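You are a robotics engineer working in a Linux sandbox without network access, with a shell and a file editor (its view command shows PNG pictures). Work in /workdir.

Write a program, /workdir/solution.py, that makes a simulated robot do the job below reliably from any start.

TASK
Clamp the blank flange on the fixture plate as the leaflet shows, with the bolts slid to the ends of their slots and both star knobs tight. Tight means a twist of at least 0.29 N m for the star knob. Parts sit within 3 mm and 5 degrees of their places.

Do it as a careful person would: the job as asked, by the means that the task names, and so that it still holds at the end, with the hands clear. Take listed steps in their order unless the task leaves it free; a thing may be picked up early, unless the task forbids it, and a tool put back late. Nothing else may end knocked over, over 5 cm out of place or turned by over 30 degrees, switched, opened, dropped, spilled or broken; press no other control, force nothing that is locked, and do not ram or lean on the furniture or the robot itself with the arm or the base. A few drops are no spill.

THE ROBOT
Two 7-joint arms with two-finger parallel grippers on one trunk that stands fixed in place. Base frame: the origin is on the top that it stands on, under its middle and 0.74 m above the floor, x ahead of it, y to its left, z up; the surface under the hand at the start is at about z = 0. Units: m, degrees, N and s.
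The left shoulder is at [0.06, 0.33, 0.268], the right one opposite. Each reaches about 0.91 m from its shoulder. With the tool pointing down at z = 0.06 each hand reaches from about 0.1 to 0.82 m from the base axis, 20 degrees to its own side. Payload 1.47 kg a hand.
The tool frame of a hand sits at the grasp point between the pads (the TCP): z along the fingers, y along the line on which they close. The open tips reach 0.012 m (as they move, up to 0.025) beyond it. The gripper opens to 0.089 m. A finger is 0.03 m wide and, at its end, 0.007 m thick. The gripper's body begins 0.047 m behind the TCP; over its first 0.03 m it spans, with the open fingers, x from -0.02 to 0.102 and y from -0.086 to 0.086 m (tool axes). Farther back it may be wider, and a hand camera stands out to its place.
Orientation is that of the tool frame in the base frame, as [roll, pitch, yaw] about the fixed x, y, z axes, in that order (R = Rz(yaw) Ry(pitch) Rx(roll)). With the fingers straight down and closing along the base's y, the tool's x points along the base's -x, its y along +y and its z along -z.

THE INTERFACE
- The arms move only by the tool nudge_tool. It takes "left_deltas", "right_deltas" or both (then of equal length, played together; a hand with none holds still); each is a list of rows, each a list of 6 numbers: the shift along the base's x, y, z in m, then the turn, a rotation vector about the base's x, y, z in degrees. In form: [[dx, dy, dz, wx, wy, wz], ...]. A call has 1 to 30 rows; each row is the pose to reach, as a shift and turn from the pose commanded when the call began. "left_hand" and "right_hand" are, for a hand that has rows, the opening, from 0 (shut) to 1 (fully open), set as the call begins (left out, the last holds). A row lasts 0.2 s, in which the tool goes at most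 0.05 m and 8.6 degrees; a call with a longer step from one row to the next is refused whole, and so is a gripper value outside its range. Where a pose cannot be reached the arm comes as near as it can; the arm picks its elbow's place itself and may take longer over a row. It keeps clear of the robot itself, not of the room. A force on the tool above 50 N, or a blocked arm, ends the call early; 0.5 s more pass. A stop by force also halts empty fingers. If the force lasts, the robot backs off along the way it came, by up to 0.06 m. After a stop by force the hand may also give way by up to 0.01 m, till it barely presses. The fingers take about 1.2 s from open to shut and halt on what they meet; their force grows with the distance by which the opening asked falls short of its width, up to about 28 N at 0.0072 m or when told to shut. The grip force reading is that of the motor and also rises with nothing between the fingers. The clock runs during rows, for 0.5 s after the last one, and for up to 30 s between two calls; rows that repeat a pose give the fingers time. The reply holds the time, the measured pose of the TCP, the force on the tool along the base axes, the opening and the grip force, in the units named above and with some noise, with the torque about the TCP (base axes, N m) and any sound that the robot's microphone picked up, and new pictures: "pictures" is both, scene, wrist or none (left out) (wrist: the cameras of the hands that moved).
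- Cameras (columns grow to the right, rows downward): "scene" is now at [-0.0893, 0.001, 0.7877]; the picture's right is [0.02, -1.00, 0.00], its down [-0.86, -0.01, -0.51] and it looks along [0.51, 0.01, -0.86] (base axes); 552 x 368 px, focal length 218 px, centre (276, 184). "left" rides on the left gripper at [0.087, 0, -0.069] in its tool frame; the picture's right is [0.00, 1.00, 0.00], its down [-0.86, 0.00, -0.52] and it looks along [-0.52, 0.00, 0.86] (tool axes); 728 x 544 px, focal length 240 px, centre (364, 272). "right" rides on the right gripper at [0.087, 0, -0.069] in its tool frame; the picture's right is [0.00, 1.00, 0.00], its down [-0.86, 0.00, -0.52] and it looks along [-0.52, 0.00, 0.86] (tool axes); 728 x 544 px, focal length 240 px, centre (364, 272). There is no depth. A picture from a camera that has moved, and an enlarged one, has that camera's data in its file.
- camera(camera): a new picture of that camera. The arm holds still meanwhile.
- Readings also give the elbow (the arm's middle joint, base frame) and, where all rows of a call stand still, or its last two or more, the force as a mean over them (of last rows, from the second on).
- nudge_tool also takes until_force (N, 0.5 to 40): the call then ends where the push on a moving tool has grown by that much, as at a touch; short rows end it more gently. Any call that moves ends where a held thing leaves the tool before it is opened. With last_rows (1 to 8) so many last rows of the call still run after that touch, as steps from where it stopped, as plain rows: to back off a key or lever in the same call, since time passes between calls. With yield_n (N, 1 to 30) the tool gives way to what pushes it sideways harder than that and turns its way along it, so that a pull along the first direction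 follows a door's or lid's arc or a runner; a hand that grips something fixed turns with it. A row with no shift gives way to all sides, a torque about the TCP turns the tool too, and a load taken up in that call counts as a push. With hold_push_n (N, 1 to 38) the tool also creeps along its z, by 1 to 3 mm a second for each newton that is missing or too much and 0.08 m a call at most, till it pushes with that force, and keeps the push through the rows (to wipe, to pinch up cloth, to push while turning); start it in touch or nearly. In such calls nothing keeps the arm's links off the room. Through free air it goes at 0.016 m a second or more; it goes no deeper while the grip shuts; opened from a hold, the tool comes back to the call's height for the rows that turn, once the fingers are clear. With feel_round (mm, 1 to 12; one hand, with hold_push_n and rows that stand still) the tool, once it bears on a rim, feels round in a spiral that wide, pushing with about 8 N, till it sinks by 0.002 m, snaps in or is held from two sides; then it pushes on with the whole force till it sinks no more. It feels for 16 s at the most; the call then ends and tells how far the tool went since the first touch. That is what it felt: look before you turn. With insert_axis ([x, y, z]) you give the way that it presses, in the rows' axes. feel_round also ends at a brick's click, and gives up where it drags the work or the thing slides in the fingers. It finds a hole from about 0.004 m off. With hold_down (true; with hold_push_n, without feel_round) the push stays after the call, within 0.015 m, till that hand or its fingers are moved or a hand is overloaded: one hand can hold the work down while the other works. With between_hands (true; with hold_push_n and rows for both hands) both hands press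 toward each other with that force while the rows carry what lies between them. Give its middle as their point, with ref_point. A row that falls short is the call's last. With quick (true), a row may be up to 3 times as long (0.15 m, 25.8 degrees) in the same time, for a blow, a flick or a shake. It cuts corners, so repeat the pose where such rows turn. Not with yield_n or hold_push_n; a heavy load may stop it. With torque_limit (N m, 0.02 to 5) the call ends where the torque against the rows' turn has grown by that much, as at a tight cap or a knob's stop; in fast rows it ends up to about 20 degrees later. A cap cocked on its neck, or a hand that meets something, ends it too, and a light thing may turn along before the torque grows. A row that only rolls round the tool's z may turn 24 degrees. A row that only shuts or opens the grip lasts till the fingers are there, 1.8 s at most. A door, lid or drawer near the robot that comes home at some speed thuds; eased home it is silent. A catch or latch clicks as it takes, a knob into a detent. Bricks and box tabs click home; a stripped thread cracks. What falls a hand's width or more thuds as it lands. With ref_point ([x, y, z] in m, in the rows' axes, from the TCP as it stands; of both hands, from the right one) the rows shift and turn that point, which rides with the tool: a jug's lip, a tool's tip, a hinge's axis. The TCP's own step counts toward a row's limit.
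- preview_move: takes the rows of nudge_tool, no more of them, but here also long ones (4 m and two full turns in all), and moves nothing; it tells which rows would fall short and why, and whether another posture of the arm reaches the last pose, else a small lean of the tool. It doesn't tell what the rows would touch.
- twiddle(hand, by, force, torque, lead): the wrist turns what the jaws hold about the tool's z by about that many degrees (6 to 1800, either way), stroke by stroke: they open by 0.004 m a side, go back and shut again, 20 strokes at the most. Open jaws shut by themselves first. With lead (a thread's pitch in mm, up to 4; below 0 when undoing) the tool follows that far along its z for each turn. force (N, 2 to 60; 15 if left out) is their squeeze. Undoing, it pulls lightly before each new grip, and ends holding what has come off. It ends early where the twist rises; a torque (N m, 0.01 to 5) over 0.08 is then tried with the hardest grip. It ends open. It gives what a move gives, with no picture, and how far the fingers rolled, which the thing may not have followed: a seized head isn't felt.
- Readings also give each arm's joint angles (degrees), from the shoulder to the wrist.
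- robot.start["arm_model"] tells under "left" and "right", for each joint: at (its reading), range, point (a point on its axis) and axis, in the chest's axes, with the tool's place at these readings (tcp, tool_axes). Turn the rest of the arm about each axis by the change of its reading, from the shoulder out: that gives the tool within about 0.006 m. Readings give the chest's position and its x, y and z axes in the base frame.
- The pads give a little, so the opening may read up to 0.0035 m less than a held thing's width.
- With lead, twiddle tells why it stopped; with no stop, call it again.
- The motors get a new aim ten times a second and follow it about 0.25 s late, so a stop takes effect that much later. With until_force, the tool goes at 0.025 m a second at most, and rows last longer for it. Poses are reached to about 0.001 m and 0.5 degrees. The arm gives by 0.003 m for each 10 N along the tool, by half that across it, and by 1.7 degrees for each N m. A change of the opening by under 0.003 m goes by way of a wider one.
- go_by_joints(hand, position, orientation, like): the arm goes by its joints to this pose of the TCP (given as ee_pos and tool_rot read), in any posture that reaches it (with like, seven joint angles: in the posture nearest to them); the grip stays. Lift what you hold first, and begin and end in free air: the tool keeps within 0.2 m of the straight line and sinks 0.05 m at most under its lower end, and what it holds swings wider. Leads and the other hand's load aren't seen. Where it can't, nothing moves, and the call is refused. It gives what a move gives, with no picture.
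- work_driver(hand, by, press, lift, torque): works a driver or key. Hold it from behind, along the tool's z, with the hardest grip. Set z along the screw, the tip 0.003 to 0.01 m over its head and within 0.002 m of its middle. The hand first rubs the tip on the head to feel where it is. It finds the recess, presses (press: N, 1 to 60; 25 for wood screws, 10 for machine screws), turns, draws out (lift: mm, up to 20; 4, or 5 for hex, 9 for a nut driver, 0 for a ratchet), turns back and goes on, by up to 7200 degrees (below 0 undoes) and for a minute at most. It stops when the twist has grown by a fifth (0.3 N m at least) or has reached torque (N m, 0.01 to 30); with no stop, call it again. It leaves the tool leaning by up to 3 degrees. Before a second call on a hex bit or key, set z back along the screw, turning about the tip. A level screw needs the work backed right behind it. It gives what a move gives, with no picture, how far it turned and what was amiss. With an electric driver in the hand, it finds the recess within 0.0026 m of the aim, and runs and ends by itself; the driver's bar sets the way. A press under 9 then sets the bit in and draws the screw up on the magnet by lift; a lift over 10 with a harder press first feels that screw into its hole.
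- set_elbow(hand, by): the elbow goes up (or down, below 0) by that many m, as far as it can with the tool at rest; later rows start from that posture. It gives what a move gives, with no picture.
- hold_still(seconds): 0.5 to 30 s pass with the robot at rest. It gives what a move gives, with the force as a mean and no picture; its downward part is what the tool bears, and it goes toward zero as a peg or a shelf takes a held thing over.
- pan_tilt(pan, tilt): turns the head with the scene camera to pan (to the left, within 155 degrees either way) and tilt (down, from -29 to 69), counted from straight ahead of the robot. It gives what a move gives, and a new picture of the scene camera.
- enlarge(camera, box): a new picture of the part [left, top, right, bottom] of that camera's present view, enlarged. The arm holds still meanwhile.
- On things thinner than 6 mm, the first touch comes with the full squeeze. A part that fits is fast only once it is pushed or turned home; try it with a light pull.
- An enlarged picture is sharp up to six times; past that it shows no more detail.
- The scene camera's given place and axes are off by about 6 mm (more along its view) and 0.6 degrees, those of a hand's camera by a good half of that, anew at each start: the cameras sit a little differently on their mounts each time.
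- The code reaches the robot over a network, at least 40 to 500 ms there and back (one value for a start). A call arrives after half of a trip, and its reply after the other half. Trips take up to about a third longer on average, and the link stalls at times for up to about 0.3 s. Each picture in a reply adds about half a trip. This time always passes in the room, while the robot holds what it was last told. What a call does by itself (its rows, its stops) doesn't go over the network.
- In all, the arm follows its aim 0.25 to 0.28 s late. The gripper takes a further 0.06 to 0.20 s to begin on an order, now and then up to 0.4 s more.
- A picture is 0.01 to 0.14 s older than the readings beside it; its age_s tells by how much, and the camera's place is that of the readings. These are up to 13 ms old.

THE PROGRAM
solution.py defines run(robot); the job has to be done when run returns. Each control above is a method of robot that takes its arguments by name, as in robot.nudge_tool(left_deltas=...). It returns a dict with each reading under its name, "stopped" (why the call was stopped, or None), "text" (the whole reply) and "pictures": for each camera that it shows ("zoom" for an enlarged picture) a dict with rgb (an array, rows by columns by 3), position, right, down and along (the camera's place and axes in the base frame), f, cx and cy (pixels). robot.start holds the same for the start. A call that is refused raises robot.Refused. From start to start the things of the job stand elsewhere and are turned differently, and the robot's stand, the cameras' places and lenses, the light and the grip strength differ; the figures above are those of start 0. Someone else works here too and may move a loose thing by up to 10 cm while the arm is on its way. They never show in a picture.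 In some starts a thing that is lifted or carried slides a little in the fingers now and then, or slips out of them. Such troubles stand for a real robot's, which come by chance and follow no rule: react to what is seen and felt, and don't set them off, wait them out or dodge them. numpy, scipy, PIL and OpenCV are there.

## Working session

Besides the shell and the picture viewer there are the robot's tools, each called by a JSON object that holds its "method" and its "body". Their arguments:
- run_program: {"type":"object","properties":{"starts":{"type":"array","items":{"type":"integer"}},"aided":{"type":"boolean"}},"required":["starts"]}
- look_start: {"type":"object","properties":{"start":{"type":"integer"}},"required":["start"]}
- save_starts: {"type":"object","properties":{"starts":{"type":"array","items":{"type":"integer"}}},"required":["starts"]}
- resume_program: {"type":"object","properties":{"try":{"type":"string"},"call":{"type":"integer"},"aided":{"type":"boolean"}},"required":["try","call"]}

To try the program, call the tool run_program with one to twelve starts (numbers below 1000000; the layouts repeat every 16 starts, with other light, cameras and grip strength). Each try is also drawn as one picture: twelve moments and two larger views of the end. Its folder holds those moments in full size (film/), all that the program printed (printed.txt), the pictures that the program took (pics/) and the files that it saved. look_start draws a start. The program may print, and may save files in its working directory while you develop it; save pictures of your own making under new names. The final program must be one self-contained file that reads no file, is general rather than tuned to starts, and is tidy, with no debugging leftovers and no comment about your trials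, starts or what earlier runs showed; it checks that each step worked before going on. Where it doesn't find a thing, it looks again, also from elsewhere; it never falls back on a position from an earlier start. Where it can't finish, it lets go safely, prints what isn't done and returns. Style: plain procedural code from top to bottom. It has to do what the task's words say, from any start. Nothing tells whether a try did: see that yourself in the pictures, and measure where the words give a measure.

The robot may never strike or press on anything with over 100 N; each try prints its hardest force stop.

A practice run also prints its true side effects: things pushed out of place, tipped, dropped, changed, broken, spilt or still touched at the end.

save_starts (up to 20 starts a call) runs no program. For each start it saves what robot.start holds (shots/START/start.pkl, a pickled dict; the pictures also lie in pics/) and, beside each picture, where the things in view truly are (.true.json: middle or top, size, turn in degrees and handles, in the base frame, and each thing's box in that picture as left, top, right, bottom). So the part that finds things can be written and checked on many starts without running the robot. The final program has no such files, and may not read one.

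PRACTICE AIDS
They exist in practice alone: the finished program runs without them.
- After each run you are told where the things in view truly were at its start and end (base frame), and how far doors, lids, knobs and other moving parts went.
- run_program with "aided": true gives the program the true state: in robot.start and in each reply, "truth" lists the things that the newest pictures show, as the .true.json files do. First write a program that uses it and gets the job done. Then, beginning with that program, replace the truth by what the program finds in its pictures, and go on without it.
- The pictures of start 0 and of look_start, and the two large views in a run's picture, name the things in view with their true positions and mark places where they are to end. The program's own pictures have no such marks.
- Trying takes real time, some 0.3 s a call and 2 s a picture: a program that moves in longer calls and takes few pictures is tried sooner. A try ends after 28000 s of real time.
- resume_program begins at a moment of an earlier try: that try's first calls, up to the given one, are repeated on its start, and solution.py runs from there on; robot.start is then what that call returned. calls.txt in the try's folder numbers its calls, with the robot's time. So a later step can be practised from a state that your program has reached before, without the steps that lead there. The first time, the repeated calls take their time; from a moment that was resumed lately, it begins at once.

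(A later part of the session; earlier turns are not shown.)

```bash
cd /workdir && cat src/10_geom.py src/20_model.py
```

```text
"""Clamps the blank flange on the drilling fixture, in the order of the leaflet."""
import functools
import itertools

import cv2
import numpy as np
from scipy import ndimage
from scipy.spatial import ConvexHull
from scipy.spatial.transform import Rotation

MM = 0.001
UP = np.array([0.0, 0.0, 1.0])
STEEL, DARK, RED, GOLD, BLUE = range(5)


# ---------------------------------------------------------------- poses (4 x 4 matrices)

def frame(position=(0, 0, 0), turn=(0, 0, 0)):
    """The pose at a position, turned by a rotation vector in degrees."""
    pose = np.eye(4)
    pose[:3, :3] = cv2.Rodrigues(np.radians(np.array(turn, float)))[0]
    pose[:3, 3] = position
    return pose


def apply(pose, points):
    return np.asarray(points, float) @ pose[:3, :3].T + pose[:3, 3]


def inverse(pose):
    return np.linalg.inv(pose)


def turn_of(pose):
    return Rotation.from_matrix(pose[:3, :3]).as_rotvec(degrees=True)


def yaw_of(pose):
    return np.degrees(np.arctan2(pose[1, 0], pose[0, 0]))


def lean_of(pose):
    """Degrees between a pose's z and the upright."""
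    return np.degrees(np.arccos(np.clip(pose[2, 2], -1, 1)))


def wrap(angle, period=360.0):
    return (angle + period / 2) % period - period / 2


def unit(vectors):
    vectors = np.asarray(vectors, float)
    return vectors / (np.linalg.norm(vectors, axis=-1, keepdims=True) + 1e-12)


def shifted(pose, shift):
    return frame(shift) @ pose


def pointing_down(position, yaw):
    """The tool pose with the fingers straight down and the camera on the side of yaw."""
    return frame(position, (0, 0, yaw)) @ frame(turn=(180, 0, 0))



# ---------------------------------------------------------------- shapes (given in mm, kept in m)

def circle(radius, x=0.0, y=0.0, corners=32):
    angles = (np.arange(corners) + 0.5) * 2 * np.pi / corners
    return np.c_[x + radius * np.cos(angles), y + radius * np.sin(angles)]


def star(outer, inner):
    angles = np.arange(60) * 2 * np.pi / 60
    radii = inner + (outer - inner) * (1 + np.cos(6 * angles)) / 2
    return np.c_[radii * np.cos(angles), radii * np.sin(angles)]


def oblong(xs, ys):
    (x0, x1), (y0, y1) = sorted(xs), sorted(ys)
    return np.array([[x0, y0], [x1, y0], [x1, y1], [x0, y1]])


def solid(outline, z0, z1, colour=STEEL, top=None):
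    """An anticlockwise outline drawn up from z0 to z1, where it may have become another."""
    lower, upper = np.c_[outline, [z0] * len(outline)], np.c_[outline if top is None else top, [z1] * len(outline)]
    return dict(lower=lower * MM, upper=upper * MM, colour=colour)


def block(xs, ys, zs, colour=STEEL):
    return solid(oblong(xs, ys), *sorted(zs), colour)


def turned(profile, colour=STEEL, x=0.0, y=0.0):
    """A round body from its (radius, height) profile."""
    return [solid(circle(r0, x, y), z0, z1, colour, circle(r1, x, y))
            for (r0, z0), (r1, z1) in zip(profile, profile[1:]) if z1 > z0]


def hull(solids):
    """The bounding planes and the corners of some solids, for sight lines and clearances."""
    corners = [np.r_[body['lower'], body['upper']] for body in solids]
    planes = [np.unique(ConvexHull(points).equations.round(6), axis=0) for points in corners]
    corners = np.concatenate(corners)
    box = dict(planes=np.c_[np.r_[np.eye(3), -np.eye(3)], np.r_[-corners.max(0), corners.min(0)]], first=[0])
    return dict(planes=np.concatenate(planes), first=np.cumsum([0] + [len(p) for p in planes[:-1]]), corners=corners, box=box)


def gaps(body, points):
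    """How far each point lies outside a hull; negative inside."""
    heights = body['planes'][:, :3] @ points.T + body['planes'][:, 3:]
    return np.maximum.reduceat(heights, body['first']).min(0)


def crossed(body, points, eye):
    """For each solid of a hull and each point, whether the solid lies between the point and the eye."""
    heights = body['planes'][:, :3] @ points.T + body['planes'][:, 3:] + 0.1 * MM
    slopes = body['planes'][:, :3] @ (eye - points).T + 1e-12
    enter = np.maximum.reduceat(np.where(slopes < 0, -heights / slopes, 0), body['first'])
    leave = np.minimum.reduceat(np.where(slopes > 0, -heights / slopes, 1), body['first'])
    return enter < leave


def spread(a, b, step):
    """Points at even distances of about step along the line from a to b."""
    count = max(1, round(np.linalg.norm(b - a) / step))
    return a + (b - a) * ((np.arange(count) + 0.5) / count)[:, None]


def shape(solids, holes=(), step=2.0):
    """A model: its hull, points along its edges and points on its faces.

    A hole is (radius, x, y, height of its mouth, 1 if that looks up, else -1)."""
    step *= MM
    edges, skin = [], []

    def add_edge(a, b, normal_a, normal_b, crease, owner):
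        points = spread(a, b, step)
        edges.extend(np.r_[point, (b - a) / len(points), normal_a, normal_b, crease, owner] for point in points)

    for owner, body in enumerate(solids):
        lower, upper = body['lower'], body['upper']
        normals = unit(np.cross(np.roll(lower, -1, 0) - lower, upper - lower))
        walked = 0.0
        for i, normal in enumerate(normals):
            j = (i + 1) % len(lower)
            add_edge(lower[i], lower[j], normal, -UP, True, owner)
            add_edge(upper[i], upper[j], normal, UP, True, owner)
            add_edge(lower[j], upper[j], normal, normals[j], normal @ normals[j] < 0.5, owner)
            length = np.linalg.norm(lower[j] - lower[i])
            for share in np.arange(-walked % (2 * step), length, 2 * step) / length:
                ends = [ring[i] + (ring[j] - ring[i]) * share for ring in (lower, upper)]
                skin.extend(np.r_[point, normal, body['colour'], owner] for point in spread(*ends, 2 * step))
            walked += length
        for ring, normal in ((lower, -UP), (upper, UP)):
            lines = [spread(ring[:, k].min(keepdims=True), ring[:, k].max(keepdims=True), 2 * step)[:, 0] for k in range(3)]
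            for x, y, z in itertools.product(*lines):
                within = cv2.pointPolygonTest(ring[:, :2].astype(np.float32), (x, y), False) > 0
                if within and all(np.hypot(x / MM - hole[1], y / MM - hole[2]) > hole[0] for hole in holes):
                    skin.append(np.r_[x, y, z, normal, body['colour'], owner])
    for radius, x, y, z, side in holes:
        ring = np.c_[circle(radius, x, y, 24), np.full(24, z)] * MM
        for a, b in zip(ring, np.roll(ring, -1, 0)):
            add_edge(a, b, side * UP, side * UP, True, -1)
    model, edges, skin = hull(solids), np.array(edges), np.array(skin)
    middle = (model['corners'].min(0) + model['corners'].max(0)) / 2
    return dict(model, edges=edges, skin=skin, middle=middle, colour=int(skin[:, 6].max()),
                radius=np.linalg.norm(model['corners'] - middle, axis=1).max())


def through(radius, x, height):
    """Both mouths of a hole that runs through a part."""
    return [(radius, x, 0, height, 1), (radius, x, 0, 0, -1)]


def plate_shape():
    solids = [block((-85, 75), (-74.3, 74.3), (0, 34))]
    holes = [(10.6, 0, 0, 34, 1)]
    for side in (1, -1):
        solids += [block((-85, 75), (99.7 * side, 155 * side), (0, 34)),
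                   block((-85, 12), (74.3 * side, 99.7 * side), (0, 12)),
                   block((12, 75), (74.3 * side, 99.7 * side), (0, 34)),
                   block((-50, 12), (74.3 * side, 80.5 * side), (22, 34)),
                   block((-50, 12), (93.5 * side, 99.7 * side), (22, 34)),
                   block((-12, 12), (155 * side, 179 * side), (0, 6))]
        solids += turned([(7.8, 34), (7.8, 43.4)], x=55 * side) + turned([(7.8, 34), (7.8, 43.4)], y=55 * side)
        holes.append((6.1, 0, 128 * side, 34, 1))
    return shape(solids, holes, 4)


MODELS = {
    'plate': plate_shape(),
    'leaflet': shape([solid(oblong((-96, 96), (-210, 210)), 0, 265, top=oblong((38, 40), (-210, 210)))], step=8),
    'mast': shape(turned([(46, 0), (46, 50), (30, 50), (30, 600)]), step=6),
    'column': shape(turned([(64, 0), (64, 18), (46, 18), (46, 150), (64, 170), (64, 340)]), step=5),
    'keep_off': shape(turned([(65, 0), (73, 17), (80, 27), (84, 40), (84, 340)]), step=4),
    'holder': shape([block((-28, 28), (-80, 80), (0, 22), BLUE)], step=3),
    'bolt': shape([block((-11.8, 11.8), (-11.8, 11.8), (0, 7.7), DARK)] + turned([(5.8, 7.7), (5.8, 58)], DARK)
                  + turned([(5.85, 58), (5.85, 76.5), (5, 78)])),
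    'post': shape(turned([(5.8, 0), (5.8, 12.2), (11.7, 12.2), (11.7, 31.8), (3.9, 31.8), (3.9, 38.8)])),
    'plug': shape(turned([(9.6, 0), (9.6, 14), (14.8, 14), (14.8, 43.8), (12.9, 46)], GOLD)),
    'flange': shape(turned([(65, 0), (65, 10), (24, 10), (24, 32)]), through(15.2, 0, 32), 3),
    'strap': shape([solid([[-44.5, -14], [28.5, -14], [44.5, -8], [44.5, 8], [28.5, 14], [-44.5, 14]], 0, 14, DARK)],
                   through(7.7, 8.5, 14) + through(4.7, -32.3, 14)),
    'washer': shape(turned([(13.7, 0), (13.7, 8)]), through(7.4, 0, 8)),
    'knob': shape(turned([(11.8, 0), (11.8, 17.3)]) + [solid(star(24.9, 18.8), 17.3, 29.2, RED, star(24.2, 18.1))]),
}


# What stands loose on the table, large things first, and the turn after which each looks the same.
COUNTS = dict(holder=1, flange=1, knob=2, plug=1, strap=2, bolt=2, post=2, washer=2)
PERIODS = dict(holder=180, knob=60, strap=360, bolt=90)

# The turns that take a part from upright into the other ways in which it can lie.
FALLS = dict(bolt=[(0, 94.9, 0)], post=[(0, 90, 0)], plug=[(0, 90, 0), (0, 180, 0)], flange=[(0, 180, 0)],
             strap=[(90, 0, 0), (-90, 0, 0)], washer=[(0, 90, 0)], knob=[(0, 58, 0), (0, 180, 0)], holder=[])


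def resting_poses(name, fallen=False):
    """The poses in which a part can rest with its middle over the origin."""
    model, poses = MODELS[name], []
    for turn in FALLS[name] if fallen else [(0, 0, 0)]:
        pose = frame(turn=turn) @ frame(-model['middle'])
        corners = apply(pose, model['corners'])
        period = 360 if 0 < lean_of(pose) < 179 else PERIODS.get(name, 1)
        count = int(np.ceil(np.radians(period) * np.hypot(*corners.T[:2]).max() / 0.007))
        poses += [frame(-UP * corners[:, 2].min(), UP * yaw) @ pose for yaw in np.arange(count) * period / count]
    return poses


def tip_reach(opening):
    """How far the finger tips stand beyond the TCP."""
    return np.interp(opening, [0, 0.027, 0.044, 0.0525, 0.071, 0.089], [0.025, 0.0252, 0.024, 0.0226, 0.0187, 0.012])


@functools.cache
def gripper_shape(opening_mm, with_camera=True):
    """The gripper in the tool frame."""
    half, tip = opening_mm / 2, tip_reach(opening_mm * MM) / MM
    solids = [block((-25, 25), (-50, 50), (-47, -80)), block((-38, 38), (-50, 50), (-80, -150)),
              block((-45, 45), (-45, 45), (-150, -230)), block((-58, -30), (-18, 18), (-80, -118))]
    for side in (1, -1):
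        solids += [block((-15, 15), (side * half, side * (half + 7)), (tip, tip - 50)),
                   block((-12, 12), (side * half, side * (half + 12.5)), (tip - 12, tip - 50)),
                   block((-13, 13), (side * (half + 2), side * (half + 21)), (tip - 40, tip - 62)),
                   block((-13, 13), (side * half / 2, side * (half + 44)), (tip - 60, tip - 105))]
    if with_camera:
        solids += [block((78, 118), (-22, 22), (-60, -97)), block((30, 78), (-15, 15), (-78, -97))]
    return hull(solids)
```

```bash
cd /workdir && cat src/30_vision.py src/35_find.py src/40_kin.py
```

```text
# ---------------------------------------------------------------- pictures

MOUNT = frame((0.087, 0, -0.069), (0, -31.16, 0)) @ frame(turn=(0, 0, 90))


def view_of(picture, pose, screens=()):
    """A picture made ready for measuring; screens are the (hull, pose) that may hide things in it."""
    image = cv2.GaussianBlur(np.sqrt(picture['rgb'].astype(np.float32)), (0, 0), 0.7)
    return dict(image=image, pose=pose, f=picture['f'], centre=np.array([picture['cx'], picture['cy']]) - 0.5,
                screens=list(screens), fields={}, table=None)


def project(view, points):
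    x, y, z = view['pose'][:3, :3].T @ (points.reshape(-1, 3).T - view['pose'][:3, 3:])
    scale = view['f'] / np.maximum(z, MM)
    return np.stack([x * scale + view['centre'][0], y * scale + view['centre'][1]], 1).reshape(*points.shape[:-1], 2)


def in_picture(view, pixels, border=3):
    return ((pixels > border) & (pixels < np.array(view['image'].shape[1::-1]) - 1 - border)).all(-1)


def pixels_per_metre(view, point):
    return view['f'] / max(0.03, (point - view['pose'][:3, 3]) @ view['pose'][:3, 2])


def sample(image, pixels):
    pixels = pixels.astype(np.float32)
    return cv2.remap(image, pixels[..., 0], pixels[..., 1], cv2.INTER_LINEAR, borderMode=cv2.BORDER_REPLICATE)


def in_sight(view, points):
    """Which points are in the picture with no screen before them."""
    seen = in_picture(view, project(view, points))
    for body, place in view['screens']:
        local, eye = apply(inverse(place), points), apply(inverse(place), view['pose'][:3, 3])
        doubtful = seen & crossed(body['box'], local, eye)[0]
        if doubtful.any():
            seen[doubtful] = ~crossed(body, local[doubtful], eye).any(0)
    return seen


def unhidden(model, pose, view, rows):
    """Those rows of a model's edges or skin that neither the model itself nor a screen hides."""
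    hidden = crossed(model, rows[:, :3], apply(inverse(pose), view['pose'][:3, 3]))
    rows = rows[~(hidden & (np.arange(len(hidden))[:, None] != rows[:, -1])).any(0)]
    return rows[in_sight(view, apply(pose, rows[:, :3]))]


def facing_edges(model, pose, view):
    """The outlines and creases of a model that are turned toward the camera."""
    edges = model['edges']
    rays = apply(inverse(pose), view['pose'][:3, 3]) - edges[:, :3]
    front_a, front_b = (rays * edges[:, 6:9]).sum(1) > 0, (rays * edges[:, 9:12]).sum(1) > 0
    return edges[(front_a != front_b) | (front_a & (edges[:, 12] > 0))]


def drawn_edges(edges, pose, view):
    """The pixel, the direction and the length in pixels of each piece of edge."""
    pixels = project(view, apply(pose, edges[:, :3]))
    runs = project(view, apply(pose, edges[:, :3] + edges[:, 3:6])) - pixels
    return pixels, unit(runs), np.linalg.norm(runs, axis=1)


def edge_field(view, blur):
    """Where the picture has edges and how they run, spread over about blur pixels; 128 is none, 50 off it a full one."""
    level = max(0, round(2 * np.log2(blur)))
    if level not in view['fields']:
        blur = 2 ** (level / 2)
        image = cv2.GaussianBlur(view['image'], (0, 0), blur / 3)
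        dx, dy = (cv2.Sobel(image, -1, *order, scale=1 / 8) for order in ((1, 0), (0, 1)))
        along, across = (dx * dx - dy * dy).sum(2), 2 * (dx * dy).sum(2)
        power = np.hypot(along, across) + 1e-9
        width = np.hypot(1.2, blur / 3)
        ridge = (power / cv2.dilate(power, np.ones((2 * round(width) + 1,) * 2))) ** 2
        weight = ridge / (power + (0.25 / width) ** 2) * np.hypot(1, 2 * blur / width)
        field = cv2.GaussianBlur(np.dstack([along * weight, across * weight]), (0, 0), blur)
        view['fields'][level] = (field * 50 + 128.5).clip(0, 255).astype(np.uint8)
    return view['fields'][level]


def edge_scores(model, pose, view, shifts, tolerance):
    """The share of a model's edges that the picture shows, for each shift of the model."""
    edges = unhidden(model, pose, view, facing_edges(model, pose, view))
    if len(edges) < 10:
        return np.zeros(len(shifts))
    edges = edges[::1 + len(edges) // 250]
    _, runs, lengths = drawn_edges(edges, pose, view)
    field = edge_field(view, tolerance * pixels_per_metre(view, apply(pose, model['middle'])))
    found = (sample(field, project(view, apply(pose, edges[:, :3]) + shifts[:, None])) - 128.0) / 50
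    agreement = found[..., 0] * (runs[:, 1] ** 2 - runs[:, 0] ** 2) - found[..., 1] * 2 * runs[:, 0] * runs[:, 1]
    return np.minimum(agreement, 1) @ lengths / lengths.sum()


def colours(view):
    """For each colour, how well each pixel has it (0 to 255); measured against the table's colour, which cancels the cast."""
    if 'colours' not in view['fields']:
        def ramp(values, none, full):
            return np.clip((values - none) / (full - none), 0, 1)

        red, green, blue = np.moveaxis(2 * np.log((view['image'] + 0.5) / (view['table'] + 0.5)), 2, 0)
        cold, grey = blue - red, ramp(blue - green, 0.42, 0.34) * ramp(blue - red, -0.1, -0.04)
        shares = {
            STEEL: ramp(cold, 0.05, 0.13) * ramp(cold, 0.36, 0.28) * ramp(green, -1.1, -0.7),
            DARK: ramp(0.4 * green - cold, -0.35, -0.5) * grey,
            RED: ramp(red - green, 0.25, 0.45) * ramp(blue - green, -0.4, -0.2),
            GOLD: ramp(blue - green, -0.15, -0.35),
            BLUE: ramp(blue - green, 0.34, 0.42)}
        view['fields']['colours'] = {colour: (share * 255).astype(np.uint8) for colour, share in shares.items()}
    return view['fields']['colours']


def facing_skin(model, pose, view):
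    """The visible points of a model's faces, and how squarely the camera sees each."""
    eye, skin = apply(inverse(pose), view['pose'][:3, 3]), model['skin'][::1 + len(model['skin']) // 400]
    skin = skin[(unit(eye - skin[:, :3]) * skin[:, 3:6]).sum(1) > 0.2]
    seen = unhidden(model, pose, view, skin)
    return seen, (unit(eye - seen[:, :3]) * seen[:, 3:6]).sum(1)


def colour_scores(model, pose, view, shifts):
    """The share of a model's main colour that the picture shows, for each shift of the model."""
    skin, weights = facing_skin(model, pose, view)
    weights = weights * (skin[:, 6] == model['colour']) * (0.05 + (skin[:, 3:6] @ pose[2, :3]).clip(0))
    if not weights.any():
        return np.zeros(len(shifts))
    return sample(colours(view)[model['colour']], project(view, apply(pose, skin[:, :3]) + shifts[:, None])) @ weights / weights.sum() / 255


def match_scores(model, pose, view, shifts, tolerance):
    """How well edges and, where the table's colour is known, colours agree with a model."""
    scores = edge_scores(model, pose, view, shifts, tolerance)
    return scores if view['table'] is None else scores * (0.25 + 0.75 * colour_scores(model, pose, view, shifts))


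def match(model, pose, views, tolerance):
    return np.mean([match_scores(model, pose, view, np.zeros((1, 3)), tolerance)[0] for view in views])


def level_shifts(reach_x, reach_y, step):
    xs, ys = (np.arange(-round(reach / step), round(reach / step) + 1) * step for reach in (reach_x, reach_y))
    return np.array([(x, y, 0) for x in xs for y in ys])


def best_match(model, poses, views, shifts, tolerance):
    """Of some poses, each under all shifts, the one whose edges the pictures show best; and its score."""
    scores = np.array([np.mean([match_scores(model, pose, view, shifts, tolerance) for view in views], 0) for pose in poses])
    i, j = np.unravel_index(scores.argmax(), scores.shape)
    return shifted(poses[i], shifts[j]), scores[i, j]


def nearest_edges(model, pose, view, reach):
    """A model's visible edge points, with the picture's edge next to each: points, pixels, normals, weights."""
    edges = unhidden(model, pose, view, facing_edges(model, pose, view))
    if not len(edges):
        return np.zeros((0, 3)), np.zeros((0, 2)), np.zeros((0, 2)), np.zeros(0)
    pixels, runs, lengths = drawn_edges(edges, pose, view)
    normals = np.c_[-runs[:, 1], runs[:, 0]]
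    reach = max(1.5, reach * pixels_per_metre(view, apply(pose, model['middle'])))
    offsets = np.arange(-round(2 * reach) - 2, round(2 * reach) + 3) / 2
    lines = pixels[:, None] + normals[:, None] * offsets[:, None]
    profiles = np.mean([sample(view['image'], lines + runs[:, None] * aside) for aside in (-1.5, 0, 1.5)], 0)
    slopes = np.linalg.norm(profiles[:, 2:] - profiles[:, :-2], axis=2)
    before, middle, after, offsets = slopes[:, :-2], slopes[:, 1:-1], slopes[:, 2:], offsets[2:-2]
    peaks = (middle >= after) & (middle > before) & (middle > 0.15)
    best = np.arange(len(edges)), (peaks * np.sqrt(middle) * np.exp(-(offsets / reach) ** 2)).argmax(1)
    fine = (before[best] - after[best]) / (4 * (before[best] - 2 * middle[best] + after[best]) - 1e-9)
    found = pixels + normals * (offsets[best[1]] + fine.clip(-0.5, 0.5))[:, None]
    return edges[:, :3], found, normals, peaks[best] * lengths / lengths.mean()


def solve(misses, weights, scales, values, spreads):
    """Robust least squares: the values with the smallest misses, each expected within its spread of zero."""
    first = misses(values)
    slopes = np.transpose([(misses(values + step) - first) / step.sum() for step in np.diag(spreads) * 0.001])
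    change = np.zeros(len(values))
    for _ in range(8):
        trust = weights / (scales ** 2 + (first + slopes @ change) ** 2) / 20
        change = -np.linalg.solve(slopes.T @ (slopes * trust[:, None]) + np.diag(spreads ** -2.0),
                                  slopes.T @ (trust * first) + values / spreads ** 2)
    return values + change


def fit(model, pose, views, spreads, axes=np.eye(3), reaches=(3, 2, 1.2, 0.8)):
    """Moves a model until its edges lie on those of the pictures.

    The spreads tell how far it may shift along the axes (mm) and turn about them (degrees)."""
    pivot = frame(apply(pose, model['middle']))
    pivot[:3, :3] = axes

    def moved(values):
        return pivot @ frame(values[:3] * MM, values[3:]) @ inverse(pivot) @ pose

    def misses(values):
        return np.concatenate([((project(view, apply(moved(values), points)) - pixels) * normals).sum(1)
                               for view, (points, pixels, normals, _) in zip(views, found)])

    values = np.zeros(6)
    for reach in reaches:
        found = [nearest_edges(model, moved(values), view, reach * MM) for view in views]
        scales = np.concatenate([np.full(len(edges[0]), max(0.4, reach * MM / 4 * pixels_per_metre(view, pivot[:3, 3])))
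                                 for view, edges in zip(views, found)])
        values = solve(misses, np.concatenate([edges[3] for edges in found]), scales, values, np.maximum(spreads, 1e-3))
    return moved(values)


# ---------------------------------------------------------------- recognising

USUAL_SCORE = dict(bolt=0.47, post=0.43)
SURE, SHOWS = 0.65, 0.33


def calibrate(plate, views):
    """The plate's pose and both cameras' places on the hands, from hand pictures that show the plate."""
    model = MODELS['plate']

    def placed(values):
        return shifted(plate, np.r_[values[12:14] * MM, 0]) @ frame(turn=UP * values[14])

    def mounts(values):
        return {hand: MOUNT @ frame(errors[:3] * MM, errors[3:]) for hand, errors in zip(HANDS, values[:12].reshape(2, 6))}

    def corrected(values):
        mount = mounts(values)
        return [dict(view, pose=view['tool'] @ mount[view['hand']]) for view in views]

    def misses(values):
        pose = placed(values)
        return np.concatenate([((project(view, apply(pose, points)) - pixels) * normals).sum(1)
                               for view, (points, pixels, normals, _) in zip(corrected(values), found)])

    views = [view for view in views if in_sight(view, apply(plate, model['skin'][::10, :3])).mean() > 0.4]
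    guesses = [best_match(model, [plate], [view], level_shifts(0.036, 0.036, 0.003), 0.004)[0] for view in views]
    found = [nearest_edges(model, fit(model, guess, [view], [8, 8, 8, 1, 1, 1.5], reaches=(6, 4, 3)), view, 2 * MM)
             for guess, view in zip(guesses, views)]
    values, spreads = np.zeros(15), np.array([5, 5, 5, 0.6, 0.6, 0.6] * 2 + [20, 20, 2])
    for reach in (3, 2, 1.5, 1, 1):
        values = solve(misses, np.concatenate([edges[3] for edges in found]), 0.2 + reach / 4, values, spreads)
        found = [nearest_edges(model, placed(values), view, reach * MM) for view in corrected(values)]
    return placed(values), mounts(values), match(model, placed(values), corrected(values), 1.5 * MM)


def table_colour(views, plate):
    ground = apply(plate, level_shifts(0.2, 0.45, 0.02) + UP * MM)
    return np.median(np.concatenate([sample(view['image'], project(view, ground)[None])[0, in_sight(view, ground)] for view in views]), 0)


def colour_votes(views, cells):
    """For each colour and each cell of the table, how well the pictures agree that a thing of that colour is there."""
    votes, total = np.zeros((5, *cells.shape)), 0.0
    for view in views:
        seen = in_sight(view, cells.reshape(-1, 3) + UP * 0.012).reshape(cells.shape[:2])
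        weights = seen / ((cells - view['pose'][:3, 3]) ** 2).sum(2)
        total = total + weights
        for level, height in enumerate((0.008, 0.015, 0.03)):
            pixels = project(view, cells + UP * height)
            for colour, image in colours(view).items():
                votes[colour, ..., level] += sample(image, pixels) * weights / 255
    return votes.max(3) / (total + 1)


def share_seen(view, model, pose):
    """How much of the side of a model that faces a camera is in its picture."""
    skin = model['skin'][::1 + len(model['skin']) // 80]
    skin = skin[((apply(inverse(pose), view['pose'][:3, 3]) - skin[:, :3]) * skin[:, 3:6]).sum(1) > 0]
    return in_sight(view, apply(pose, skin[:, :3])).sum() / max(len(skin), 1)


def best_views(views, model, pose, count):
    """Pictures that show much of a model, from near and from different sides."""
    rays = np.array([view['pose'][:3, 3] - apply(pose, model['middle']) for view in views]).reshape(-1, 3)
    shares = np.array([share_seen(view, model, pose) for view in views])
    worths, chosen = (shares > 0.35) * shares ** 2 * [view['f'] for view in views] / np.linalg.norm(rays, axis=1), []
    while len(chosen) < count and worths.any():
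        best = worths.argmax()
        chosen.append(views[best])
        worths *= np.minimum(np.linalg.norm(unit(rays) - unit(rays[best]), axis=1) / 0.8, 1)
    return chosen


def examine(name, poses, views, reach):
    """The best fit of a resting part near some poses, and its score."""
    model = MODELS[name]
    views = best_views(views, model, poses[0], 4)
    if not views:
        return poses[0], 0.0
    pose, _ = best_match(model, poses, views, level_shifts(reach, reach, reach / 8), max(0.002, reach / 7))
    pose = fit(model, pose, views, [3, 3, 0, 0, 0, 8], reaches=(max(3, reach / 7 / MM), 2, 1.2, 0.8))
    return pose, match(model, pose, views, 0.002) / USUAL_SCORE.get(name, 0.65)


def among(view, things):
    """The same picture, with some things as further screens."""
    return dict(view, screens=view['screens'] + [(MODELS[thing['name']], thing['pose']) for thing in things])


def room_at(things, points):
    """How far each point is from the nearest thing."""
    return np.min([gaps(MODELS[thing['name']], apply(inverse(thing['pose']), points)) for thing in things], 0)


def has_room(things, part):
    """Whether a part can be where it seems to be, without standing in other things."""
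    model = MODELS[part['name']]
    rooms = room_at(things, apply(part['pose'], np.r_[[model['middle']], model['skin'][:, :3]]))
    return rooms[0] > 0.003 and rooms.min() > -0.004


def ledges(things):
    """Points some 24 mm apart on all open, level faces of some things."""
    points = np.concatenate([apply(thing['pose'], skin[skin[:, 5] > 0.99, :3]) for thing in things for skin in [MODELS[thing['name']]['skin']]])
    points = points[room_at(things, points + UP * 0.004) > 0.003]
    return points[np.unique((points / (0.024, 0.024, 0.005)).round(), axis=0, return_index=True)[1]]


def detect(views, known, wanted, middle, reach, fallen=False):
    """Finds the wanted numbers of parts on a stretch of the table, apart from the known things."""
    views = [among(view, known) for view in views]
    cells = (level_shifts(*reach, 0.004) + middle * [1, 1, 0]).reshape(2 * round(reach[0] / 0.004) + 1, -1, 3)
    votes, found = colour_votes(views, cells), []
    for names in (('holder', 'flange', 'knob', 'plug', 'strap'), ('bolt', 'post', 'washer')):
        options = []
        for name in (name for name in names if wanted.get(name)):
            model, rests = MODELS[name], resting_poses(name, fallen)
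            size = np.hypot(*apply(rests[0], model['corners']).T[:2]).max()
            marked = votes[model['colour']] > 0.55
            marked[marked] = room_at(known + found, cells[marked] + UP * 0.007) > 0.003
            near, wide = (ndimage.gaussian_filter(marked * votes[model['colour']], size / scale) for scale in (0.009, 0.003))
            heat = near - wide
            peaks = (heat == ndimage.maximum_filter(heat, 7)) & (heat > 0.12)
            for seed in cells[peaks][np.argsort(-heat[peaks])[:16]]:
                pose, score = examine(name, [shifted(pose, seed) for pose in rests], views, max(0.016, size / 3))
                options.append(dict(name=name, pose=pose, score=score))
        for part in sorted(options, key=lambda part: -part['score']):
            needed = sum(other['name'] == part['name'] for other in found) < wanted[part['name']]
            if needed and part['score'] > 0.35 and has_room(known + found, part):
                found.append(part)
    return found

# ---------------------------------------------------------------- the arms

def about(axis, degrees):
    """Rotation matrices about the y (1) or z (2) axis, for any array of angles."""
    i, j = (axis + 1) % 3, (axis + 2) % 3
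    angle = np.radians(degrees)
    matrix = np.zeros(np.shape(angle) + (3, 3))
    matrix[..., axis, axis] = 1
    matrix[..., i, i] = matrix[..., j, j] = np.cos(angle)
    matrix[..., j, i], matrix[..., i, j] = np.sin(angle), -np.sin(angle)
    return matrix


def arm_model(start, hand):
    """An arm's links as they lie with all joints at zero, where the axes are z and y in turn."""
    given = start['arm_model'][hand]
    pose, points, signs = frame(start['chest position']), [], []
    for point, axis, angle in zip(np.array(given['point']), unit(given['axis']), given['at']):
        points.append(apply(pose, point))
        signs.append(np.sign((pose[:3, :3] @ axis).sum()))
        pose = pose @ frame(point) @ frame(turn=-angle * axis) @ frame(-point)
    return dict(shoulder=points[0], upper=points[3] - points[0], fore=points[4] - points[3],
                hand=apply(pose, given['tcp']) - points[4], signs=np.array(signs), limits=np.array(given['range']))


def arm_chain(arm, joints):
    """Shoulder, elbow, wrist and the tool's pose at joint angles (one set or an array of them)."""
    angles = np.asarray(joints) * arm['signs']
    links = list(itertools.accumulate((about(2 - i % 2, angles[..., i]) for i in range(7)), np.matmul))
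    elbow = arm['shoulder'] + links[2] @ arm['upper']
    wrist = elbow + links[3] @ arm['fore']
    tool = np.tile(np.eye(4), angles.shape[:-1] + (1, 1))
    tool[..., :3, :3], tool[..., :3, 3] = links[6] @ about(2, 180), wrist + links[5] @ arm['hand']
    return elbow, wrist, tool


def posture(arm, pose):
    """The joint angles for a tool pose with the elbow upright over the arm's line; None if out of reach."""
    last = np.arange(-166.0, 167, 2)
    hand = pose[:3, :3] @ about(2, -last - 180)
    wrist = pose[:3, 3] - hand @ arm['hand'] - arm['shoulder']
    upper, fore = np.linalg.norm(arm['upper']), np.linalg.norm(arm['fore'])
    cosine = ((wrist ** 2).sum(1) - upper ** 2 - fore ** 2) / (2 * upper * fore)
    bend = np.degrees(np.arccos(cosine.clip(-1, 1)) + np.arctan2(*arm['upper'][::2]) - np.arctan2(*arm['fore'][::2]))
    bent = arm['upper'] + about(1, bend) @ arm['fore']
    heading = np.degrees(np.arctan2(wrist[:, 1], wrist[:, 0]))
    pitch = np.degrees(np.arctan2(np.hypot(*wrist.T[:2]), wrist[:, 2]) - np.arctan2(bent[:, 0], bent[:, 2]))
    end = (about(2, heading) @ about(1, pitch + bend)).transpose(0, 2, 1) @ hand
    twist, nod = np.degrees([np.arctan2(-end[:, 0, 1], end[:, 1, 1]), np.arctan2(-end[:, 2, 0], end[:, 2, 2])])
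    rows, miss = np.c_[heading, pitch, 0 * last, bend, twist, nod, last] * arm['signs'], end[:, 2, 1]
    usable = ((rows > arm['limits'][:, 0] + 3) & (rows < arm['limits'][:, 1] - 3)).all(1)
    usable &= (cosine < 0.95) & (abs(rows[:, 4]) < 110) & (rows[:, 5] > 8)
    roots = np.flatnonzero((miss[:-1] * miss[1:] <= 0) & usable[:-1] & usable[1:])
    found = [rows[i] + (rows[i + 1] - rows[i]) * miss[i] / (miss[i] - miss[i + 1]) for i in roots]
    return min(found, key=lambda angles: abs(angles[4]), default=None)
```

```bash
cd /workdir && cat src/50_motion.py src/60_survey.py
```

```text
# ---------------------------------------------------------------- moving

HANDS = ('left', 'right')
INWARD = {'left': -1, 'right': 1}
FULLY_OPEN = 0.089
CLEAR_HEIGHT = 0.095


class Stuck(Exception):
    """The job can't go on."""


class Trouble(Stuck):
    """A step that did not work, and may be tried again."""


def lost(part):
    """Marks a part for a new search, and gives the trouble to raise."""
    part['lost'] = True
    return Trouble(f'the {part["name"]} is not where it was')


def other_hand(hand):
    return HANDS[1 - HANDS.index(hand)]


def call(job, control, **arguments):
    reply = getattr(job['robot'], control)(**arguments)
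    job['now'].update(reply)
    return reply


def reading(job, hand, name):
    return np.array(job['now'][f'{hand}_{name}'], float)


def tool_pose(job, hand):
    pose = frame(reading(job, hand, 'ee_pos'))
    pose[:3, :3] = Rotation.from_euler('xyz', reading(job, hand, 'tool_rot'), degrees=True).as_matrix()
    return pose


def opening_of(job, hand):
    return float(reading(job, hand, 'gripper_width'))


def row_to(job, hand, pose):
    here = tool_pose(job, hand)
    return np.r_[pose[:3, 3] - here[:3, 3], turn_of(pose @ inverse(here))]


def nudge(job, hand, row, rows=1, **options):
    """Plays a shift and turn in equal rows; tells whether the call ran to its end."""
    deltas = [(np.array(row, float) * (k + 1) / rows).tolist() for k in range(rows)]
    return call(job, 'nudge_tool', **{f'{hand}_deltas': deltas}, **options)['stopped'] is None


def glide(job, hand, pose, step=0.02, **options):
    """Moves the tool in a straight line."""
    row = row_to(job, hand, pose)
    rows = max(np.linalg.norm(row[:3]) / step, np.linalg.norm(row[3:]) / 6)
    return nudge(job, hand, row, int(np.clip(np.ceil(rows), 1, 30)), **options)


def set_fingers(job, hand, opening):
    for _ in range(3):
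        if nudge(job, hand, np.zeros(6), **{f'{hand}_hand': min(1.0, opening / FULLY_OPEN)}):
            return


def swing(job, hand, pose, angles):
    """Moves the arm evenly by its joints; tells whether it got there.

    A wide arc is cut in two, since the robot would take another way that stays nearer to the straight line."""
    here, halfway = tool_pose(job, hand), (reading(job, hand, 'joint angles') + angles) / 2
    midway = arm_chain(job['arms'][hand], halfway)[2]
    if np.allclose(pose, here, atol=0.0004):
        return True
    if np.linalg.norm((midway - (here + pose) / 2)[:3, 3]) > 0.13:
        return swing(job, hand, midway, halfway) and swing(job, hand, pose, angles)
    orientation = Rotation.from_matrix(pose[:3, :3]).as_euler('xyz', degrees=True)
    try:
        call(job, 'go_by_joints', hand=hand, position=pose[:3, 3].tolist(), orientation=orientation.tolist(), like=angles.tolist())
    except job['robot'].Refused:
        return False
    check_hold(job)
    return np.linalg.norm(row_to(job, hand, pose)[:3]) < 4 * MM


def around(job, hand, radius, heading, height, yaw=0.0, pitch=0.0):
    """A tool pose by its distance and heading (inward from ahead) from the arm's own axis."""
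    axis = frame(job['arms'][hand]['shoulder'] * [1, 1, 0], (0, 0, heading * INWARD[hand]))
    return axis @ pointing_down((radius, 0, height), yaw) @ frame(turn=(0, pitch, 0))


def obstacles(things):
    """Points all over some things."""
    return np.concatenate([apply(thing['pose'], MODELS[thing['name']]['skin'][:, :3]) for thing in things])


def clearance(body, pose, cloud):
    """How far a hull stays from the points of a cloud, up to 0.03 m."""
    corners = apply(pose, body['corners'])
    near = cloud[((cloud > corners.min(0) - 0.03) & (cloud < corners.max(0) + 0.03)).all(1)]
    return gaps(body, apply(inverse(pose), near)).min(initial=0.03)


def lowest(body, pose):
    return apply(pose, body['corners'])[:, 2].min()


def apart(body, pose, other):
    """How far any corner of a hull lies apart in two poses."""
    return np.linalg.norm(apply(pose - other, body['corners']), axis=1).max()


def carried(job, hand):
    """The hulls that ride with a tool, each with its pose in the tool frame."""
    bodies = [(gripper_shape(round(opening_of(job, hand) / MM)), np.eye(4))]
    if job['held'] is not None and job['held']['hand'] == hand:
        bodies.append((MODELS[job['held']['part']['name']], inverse(job['held']['grip'])))
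    return bodies


def arm_clearance(job, elbow, wrist, tool):
    """How far the forearm and the wrist stay from the leaflet, the only tall thing."""
    links = np.r_[np.linspace(elbow, wrist, 10), np.linspace(wrist, apply(tool, (0, 0, -0.2)), 4)]
    return min([gaps(MODELS['leaflet'], apply(inverse(thing['pose']), links)).min() - 0.06
                for thing in job['things'] if thing['name'] == 'leaflet'], default=1.0)


def way_is_clear(job, hand, postures):
    """Whether the arm passes everything when its joints go evenly from one posture to the next."""
    angles = np.concatenate([np.linspace(a, b, 3 + int(abs((b - a) * [1, 1, 1, 1, 0.5, 0.5, 0.2]).max() / 1.5))
                             for a, b in zip(postures, postures[1:])])
    elbows, wrists, tools = arm_chain(job['arms'][hand], angles)
    bodies, cloud = carried(job, hand), obstacles(others(job, job['held'] and job['held']['part']))

    def room(i, rise=0.0):
        poses = [(body, shifted(tools[i], UP * rise) @ grasp) for body, grasp in bodies]
        return min(arm_clearance(job, elbows[i], wrists[i], tools[i]),
                   *(min(clearance(body, pose, cloud), lowest(body, pose)) for body, pose in poses))

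    end_rooms = np.array([min(room(i), max(0.005, min(room(i, rise) for rise in (0.02, 0.04, 0.06)))) for i in (0, -1)])
    for i, tool in enumerate(tools):
        aside = np.linalg.norm(tools[[0, -1], :2, 3] - tool[:2, 3], axis=1)
        low = min(lowest(body, tool @ grasp) for body, grasp in bodies) < CLEAR_HEIGHT - 0.01
        if (low and aside.min() > 0.05) or room(i) < min(0.018, *(end_rooms - 0.002 + 0.15 * aside)):
            return False
    return True


def raised(job, hand, pose, height):
    """The pose drawn back and up till all that rides with the tool is at that height, and kept within reach."""
    rise = height - min(lowest(body, pose @ grasp) for body, grasp in carried(job, hand))
    back = UP - pose[:3, 2]
    pose = shifted(pose, back / back[2] * max(rise, 0))
    out = (pose[:3, 3] - job['arms'][hand]['shoulder']) * [1, 1, 0]
    nearer = [shifted(pose, unit(out) * shift * np.sign(0.4 - np.linalg.norm(out))) for shift in np.arange(0, 0.2, 0.02)]
    return next((option for option in nearer if posture(job['arms'][hand], option) is not None), pose)


def ways(job, hand, pose):
    """Lists of poses that may lead to a pose: straight there, then ever higher, then also near the arm's axis."""
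    yield [pose]
    here = tool_pose(job, hand)
    heights = (CLEAR_HEIGHT, 0.125, 0.16, 0.22, 0.3)
    for height in heights:
        up, over = raised(job, hand, here, height), raised(job, hand, pose, height)
        yield from ([up, pose], [over, pose], [up, over, pose])
    headings = [np.degrees(np.arctan2(*(end[:2, 3] - job['arms'][hand]['shoulder'][:2])[::-1])) * INWARD[hand] for end in (here, pose)]
    for height, radius in itertools.product(heights, (0.36, 0.26)):
        inner = [raised(job, hand, around(job, hand, radius, min(heading, 65), 0), height) for heading in headings]
        yield [raised(job, hand, here, height), *inner, raised(job, hand, pose, height), pose]


def travel(job, hand, pose):
    """Takes the tool through free air to a pose; tells whether it got there."""
    if other_hand(hand) not in job['parked']:
        park(job, other_hand(hand))
    job['parked'].discard(hand)
    return follow_a_way(job, hand, pose)


def clear_ways(job, hand, pose):
    """The ways to a pose that pass everything, each as its poses with their joint angles."""
    for way in ways(job, hand, pose):
        postures = [posture(job['arms'][hand], point) for point in way]
        if all(angles is not None for angles in postures) and way_is_clear(job, hand, [reading(job, hand, 'joint angles'), *postures]):
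            yield zip(way, postures)


def follow_a_way(job, hand, pose):
    options = clear_ways(job, hand, pose)
    for _ in range(6):
        before, way = tool_pose(job, hand), next(options, None)
        if way is None:
            return False
        if all(swing(job, hand, point, angles) for point, angles in way):
            return True
        if not np.allclose(before, tool_pose(job, hand), atol=0.002):
            options = clear_ways(job, hand, pose)
    return False


def ready_fingers(job, hand, opening):
    """Sets the fingers for a new task, high enough to touch nothing by it."""
    if opening > opening_of(job, hand) + 0.002:
        follow_a_way(job, hand, raised(job, hand, tool_pose(job, hand), 0.115))
    set_fingers(job, hand, opening)


def check_hold(job):
    """Notices when the held part has left the fingers."""
    held = job['held']
    if held is None:
        return
    if 'left the tool' in str(job['now'].get('stopped')) or opening_of(job, held['hand']) < width_of(held['part']['name']) - 0.005:
        held['part']['pose'], job['held'] = held_pose(job), None
        raise lost(held['part'])


def held_pose(job):
    return tool_pose(job, job['held']['hand']) @ inverse(job['held']['grip'])


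def park(job, hand):
    """Takes an arm out of the way, to its own side; where no way starts, it first draws straight up."""
    for _ in range(3):
        if follow_a_way(job, hand, around(job, hand, 0.4, -75, 0.33)):
            job['parked'].add(hand)
            return
        glide(job, hand, shifted(tool_pose(job, hand), UP * 0.08), until_force=10)
    raise Trouble(f'the {hand} arm finds no way to its side')


# ---------------------------------------------------------------- looking

def hand_view(job, hand, point=None, half_width=None):
    """A picture of a hand's camera; given a point, an enlarged one that shows half_width to its sides."""
    tool = tool_pose(job, hand)
    pose, lens = tool @ job['mounts'][hand], job['robot'].start['pictures'][hand]
    if point is None:
        picture = call(job, 'camera', camera=hand)['pictures'][hand]
    else:
        size, local = np.array(lens['rgb'].shape[1::-1]), apply(inverse(pose), point)
        half = size / size[1] * np.clip(half_width * lens['f'] / local[2], size[1] / 12, size[1] / 2)
        middle = np.clip(local[:2] / local[2] * lens['f'] + (lens['cx'], lens['cy']), half, size - half)
        picture = call(job, 'enlarge', camera=hand, box=np.r_[middle - half, middle + half].tolist())['pictures']['zoom']
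    fingers = gripper_shape(round(opening_of(job, hand) / MM), with_camera=False)
    return dict(view_of(picture, pose, [(fingers, tool)]), hand=hand, tool=tool, **job['tints'][hand])


def scene_view(picture):
    pose = frame(picture['position'])
    pose[:3, :3] = Rotation.from_matrix(np.c_[picture['right'], picture['down'], picture['along']]).as_matrix()
    return view_of(picture, pose)


def middle_of(thing):
    return apply(thing['pose'], MODELS[thing['name']]['middle'])


def others(job, *left_out):
    return [thing for thing in job['things'] if not any(thing is other for other in left_out)]


def clear_the_view(job):
    """Lifts both hands over the leaflet's height, opens them and takes them to the sides."""
    for hand in HANDS:
        here = tool_pose(job, hand)
        glide(job, hand, shifted(here, UP * max(0.0, 0.33 - here[2, 3])), **{f'{hand}_hand': 1.0})
    for hand in sorted(HANDS, key=lambda hand: tool_pose(job, hand)[1, 3] * INWARD[hand]):
        park(job, hand)


def find_standing(name, view, middles, reach, yaws):
    """Where a large thing stands in a picture of the scene camera, and how well it matches."""
    model, shifts = MODELS[name], level_shifts(*reach, 0.006)
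    guesses = [best_match(model, [frame(middle, UP * yaw) for yaw in yaws], [view], shifts, 0.007)[0] for middle in middles]
    poses = [fit(model, guess, [view], [8, 8, 0, 0, 0, 4], reaches=(10, 7, 5)) for guess in guesses]
    return max(((pose, match(model, pose, [view], 0.004)) for pose in poses), key=lambda found: found[1])


def find_plate_and_leaflet(job):
    """The rough places of the plate and the leaflet, from the scene camera."""
    for pan, tilt in ((0, 56), (20, 62), (-20, 50), (0, 44)):
        view = scene_view(call(job, 'pan_tilt', pan=pan, tilt=tilt)['pictures']['scene'])
        plate, plate_score = find_standing('plate', view, [(0.35, y, 0) for y in np.linspace(-0.4, 0.4, 5)], (0.16, 0.1), range(-20, 21, 4))
        behind = [apply(plate, (0.3, y, 0)) for y in np.linspace(-0.3, 0.3, 5)]
        leaflet, leaflet_score = find_standing('leaflet', view, behind, (0.16, 0.08), range(-32, 33, 4))
        if plate_score > 0.24 and leaflet_score > 0.35:
            job['plate'], job['leaflet'] = dict(name='plate', pose=plate), dict(name='leaflet', pose=leaflet)
            job['things'] += [job['plate'], job['leaflet']]
            return
    raise Trouble('the plate and the leaflet are not to be seen')


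def bearing(job, hand, point):
    """A point's distance and heading from an arm's own axis."""
    out = point[:2] - job['arms'][hand]['shoulder'][:2]
    return np.linalg.norm(out), np.degrees(np.arctan2(out[1], out[0])) * INWARD[hand]


def nearer_hand(job, point):
    return min(HANDS, key=lambda hand: bearing(job, hand, point)[0])


def look_at_plate(job, hand, turn):
    """Close pictures of the plate from four sides."""
    radius, heading = bearing(job, hand, job['plate']['pose'][:3, 3])
    return [hand_view(job, hand) for yaw in (-130, -45, 45, 130)
            if travel(job, hand, around(job, hand, np.clip(radius, 0.24, 0.64), heading, 0.105, yaw + turn))]


def look_over_table(job, hand, turn):
    """Pictures of the table from above, round an arm's axis."""
    stations = [(0.36, heading, 0.3, 0, 20) for heading in (70, 25, -20)] + [(0.24, heading, 0.19, 0, 5) for heading in (-35, 20, 75)]
    return [hand_view(job, hand) for radius, heading, *rest in stations
            if travel(job, hand, around(job, hand, radius, heading + turn, *rest))]


def look_at(job, point, half_width, count, height=0.14):
    """Pictures of a place from several sides, with the nearer hand."""
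    hand = min(HANDS, key=lambda hand: bearing(job, hand, point)[0] - 0.2 * (hand not in job['parked']))
    radius, heading = bearing(job, hand, point)
    ready_fingers(job, hand, FULLY_OPEN)
    views = []
    for yaw, aside in ((-60, 0), (60, 0), (0, 0), (-120, 0), (120, 0), (-20, -20), (20, -35)):
        pose = around(job, hand, np.clip(radius, 0.22, 0.64), heading + aside, height, yaw)
        if len(views) < count and travel(job, hand, pose):
            views.append(hand_view(job, hand, point, half_width))
    return views


def missing(job):
    """How many of each part are not found."""
    return {name: count - sum(thing['name'] == name for thing in job['things']) for name, count in COUNTS.items()}


def find_parts(job, views, middle, reach, fallen=False):
    """Adds the missing parts that some pictures show; a doubtful one gets a closer look first."""
    found = detect(views, job['things'], missing(job), middle, reach, fallen)
    job['things'] += found
    for part in found:
        if part['score'] < SURE:
            close = look_at(job, middle_of(part), 2.5 * MODELS[part['name']]['radius'], 2)
            views += close
            part['pose'], part['score'] = examine(part['name'], [part['pose']], [among(view, others(job, part)) for view in close], 0.008)
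            if part['score'] < SURE:
                job['things'] = others(job, part)


def search_table(job, views, fallen=False):
    find_parts(job, views, apply(job['plate']['pose'], (0, -0.04, 0)), (0.34, 0.62), fallen)


def measure_on_plate(job, part, views):
    """Measures a part on the plate afresh, by its edges alone; gives the share of them that the pictures show."""
    views = [dict(among(view, others(job, part)), table=None) for view in views]
    pose, _ = examine(part['name'], [part['pose']], views, 0.008)
    views = best_views(views, MODELS[part['name']], pose, 4)
    score = match(MODELS[part['name']], pose, views, 0.0008) if views else 0.0
    if score > SHOWS:
        part['pose'] = pose
    return score


def search_plate(job, name, seats):
    """Adds a missing part that has dropped into one of some seats, or onto the plate or what is fitted there."""
    fixture = [job['plate'], *job['seated'].values()]
    views = [dict(among(view, job['things']), table=None) for view in look_at(job, middle_of(job['plate']), 0.2, 3, height=0.17)]
    guesses = [(pose, 1.0) for pose in seats]
    for seed, fallen in itertools.product(ledges(fixture), (False, True)):
        pose, score = examine(name, [shifted(pose, seed) for pose in resting_poses(name, fallen)], views, 0.016)
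        if has_room(job['things'], dict(name=name, pose=pose)):
            guesses.append((pose, score))
    parts = [dict(name=name, pose=pose) for pose, _ in sorted(guesses, key=lambda guess: -guess[1])[:len(seats) + 8]]
    for part in sorted(parts, key=lambda part: -measure_on_plate(job, part, views))[:2]:
        middle = middle_of(part)
        if measure_on_plate(job, part, look_at(job, middle, MODELS[name]['radius'] + 0.025, 3, height=0.17)) > 0.45:
            job['things'].append(part)
            return


def survey(job):
    """Measures the plate and the cameras' mounts, and finds all loose things."""
    views = []
    for turn in (0, 20, -20):
        for hand in HANDS:
            views += look_at_plate(job, hand, turn) + look_over_table(job, hand, turn)
        plate, mounts, score = calibrate(job['plate']['pose'], views)
        if score < 0.4:
            continue
        job['plate']['pose'], job['mounts'] = plate, mounts
        for hand in HANDS:
            own = [view for view in views if view['hand'] == hand]
            for view in own:
                view['pose'] = view['tool'] @ mounts[hand]
            job['tints'][hand] = dict(table=table_colour([among(view, job['things']) for view in own], plate))
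        measure_leaflet(job, views)
        views = [dict(view, **job['tints'][view['hand']]) for view in views]
        search_table(job, views)
        if not any(missing(job).values()):
            return
    if not all(job['tints'].values()):
        raise Trouble('the plate could not be measured')


def measure_leaflet(job, views):
    model, pose = MODELS['leaflet'], job['leaflet']['pose']
    views = sorted((dict(view, table=None) for view in views), key=lambda view: -share_seen(view, model, pose))[:4]
    pose, _ = best_match(model, [pose @ frame(turn=UP * yaw) for yaw in range(-4, 5, 2)], views, level_shifts(0.04, 0.024, 0.004), 0.005)
    job['leaflet']['pose'] = fit(model, pose, views, [5, 5, 0, 0, 0, 2], reaches=(6, 4, 3))
```

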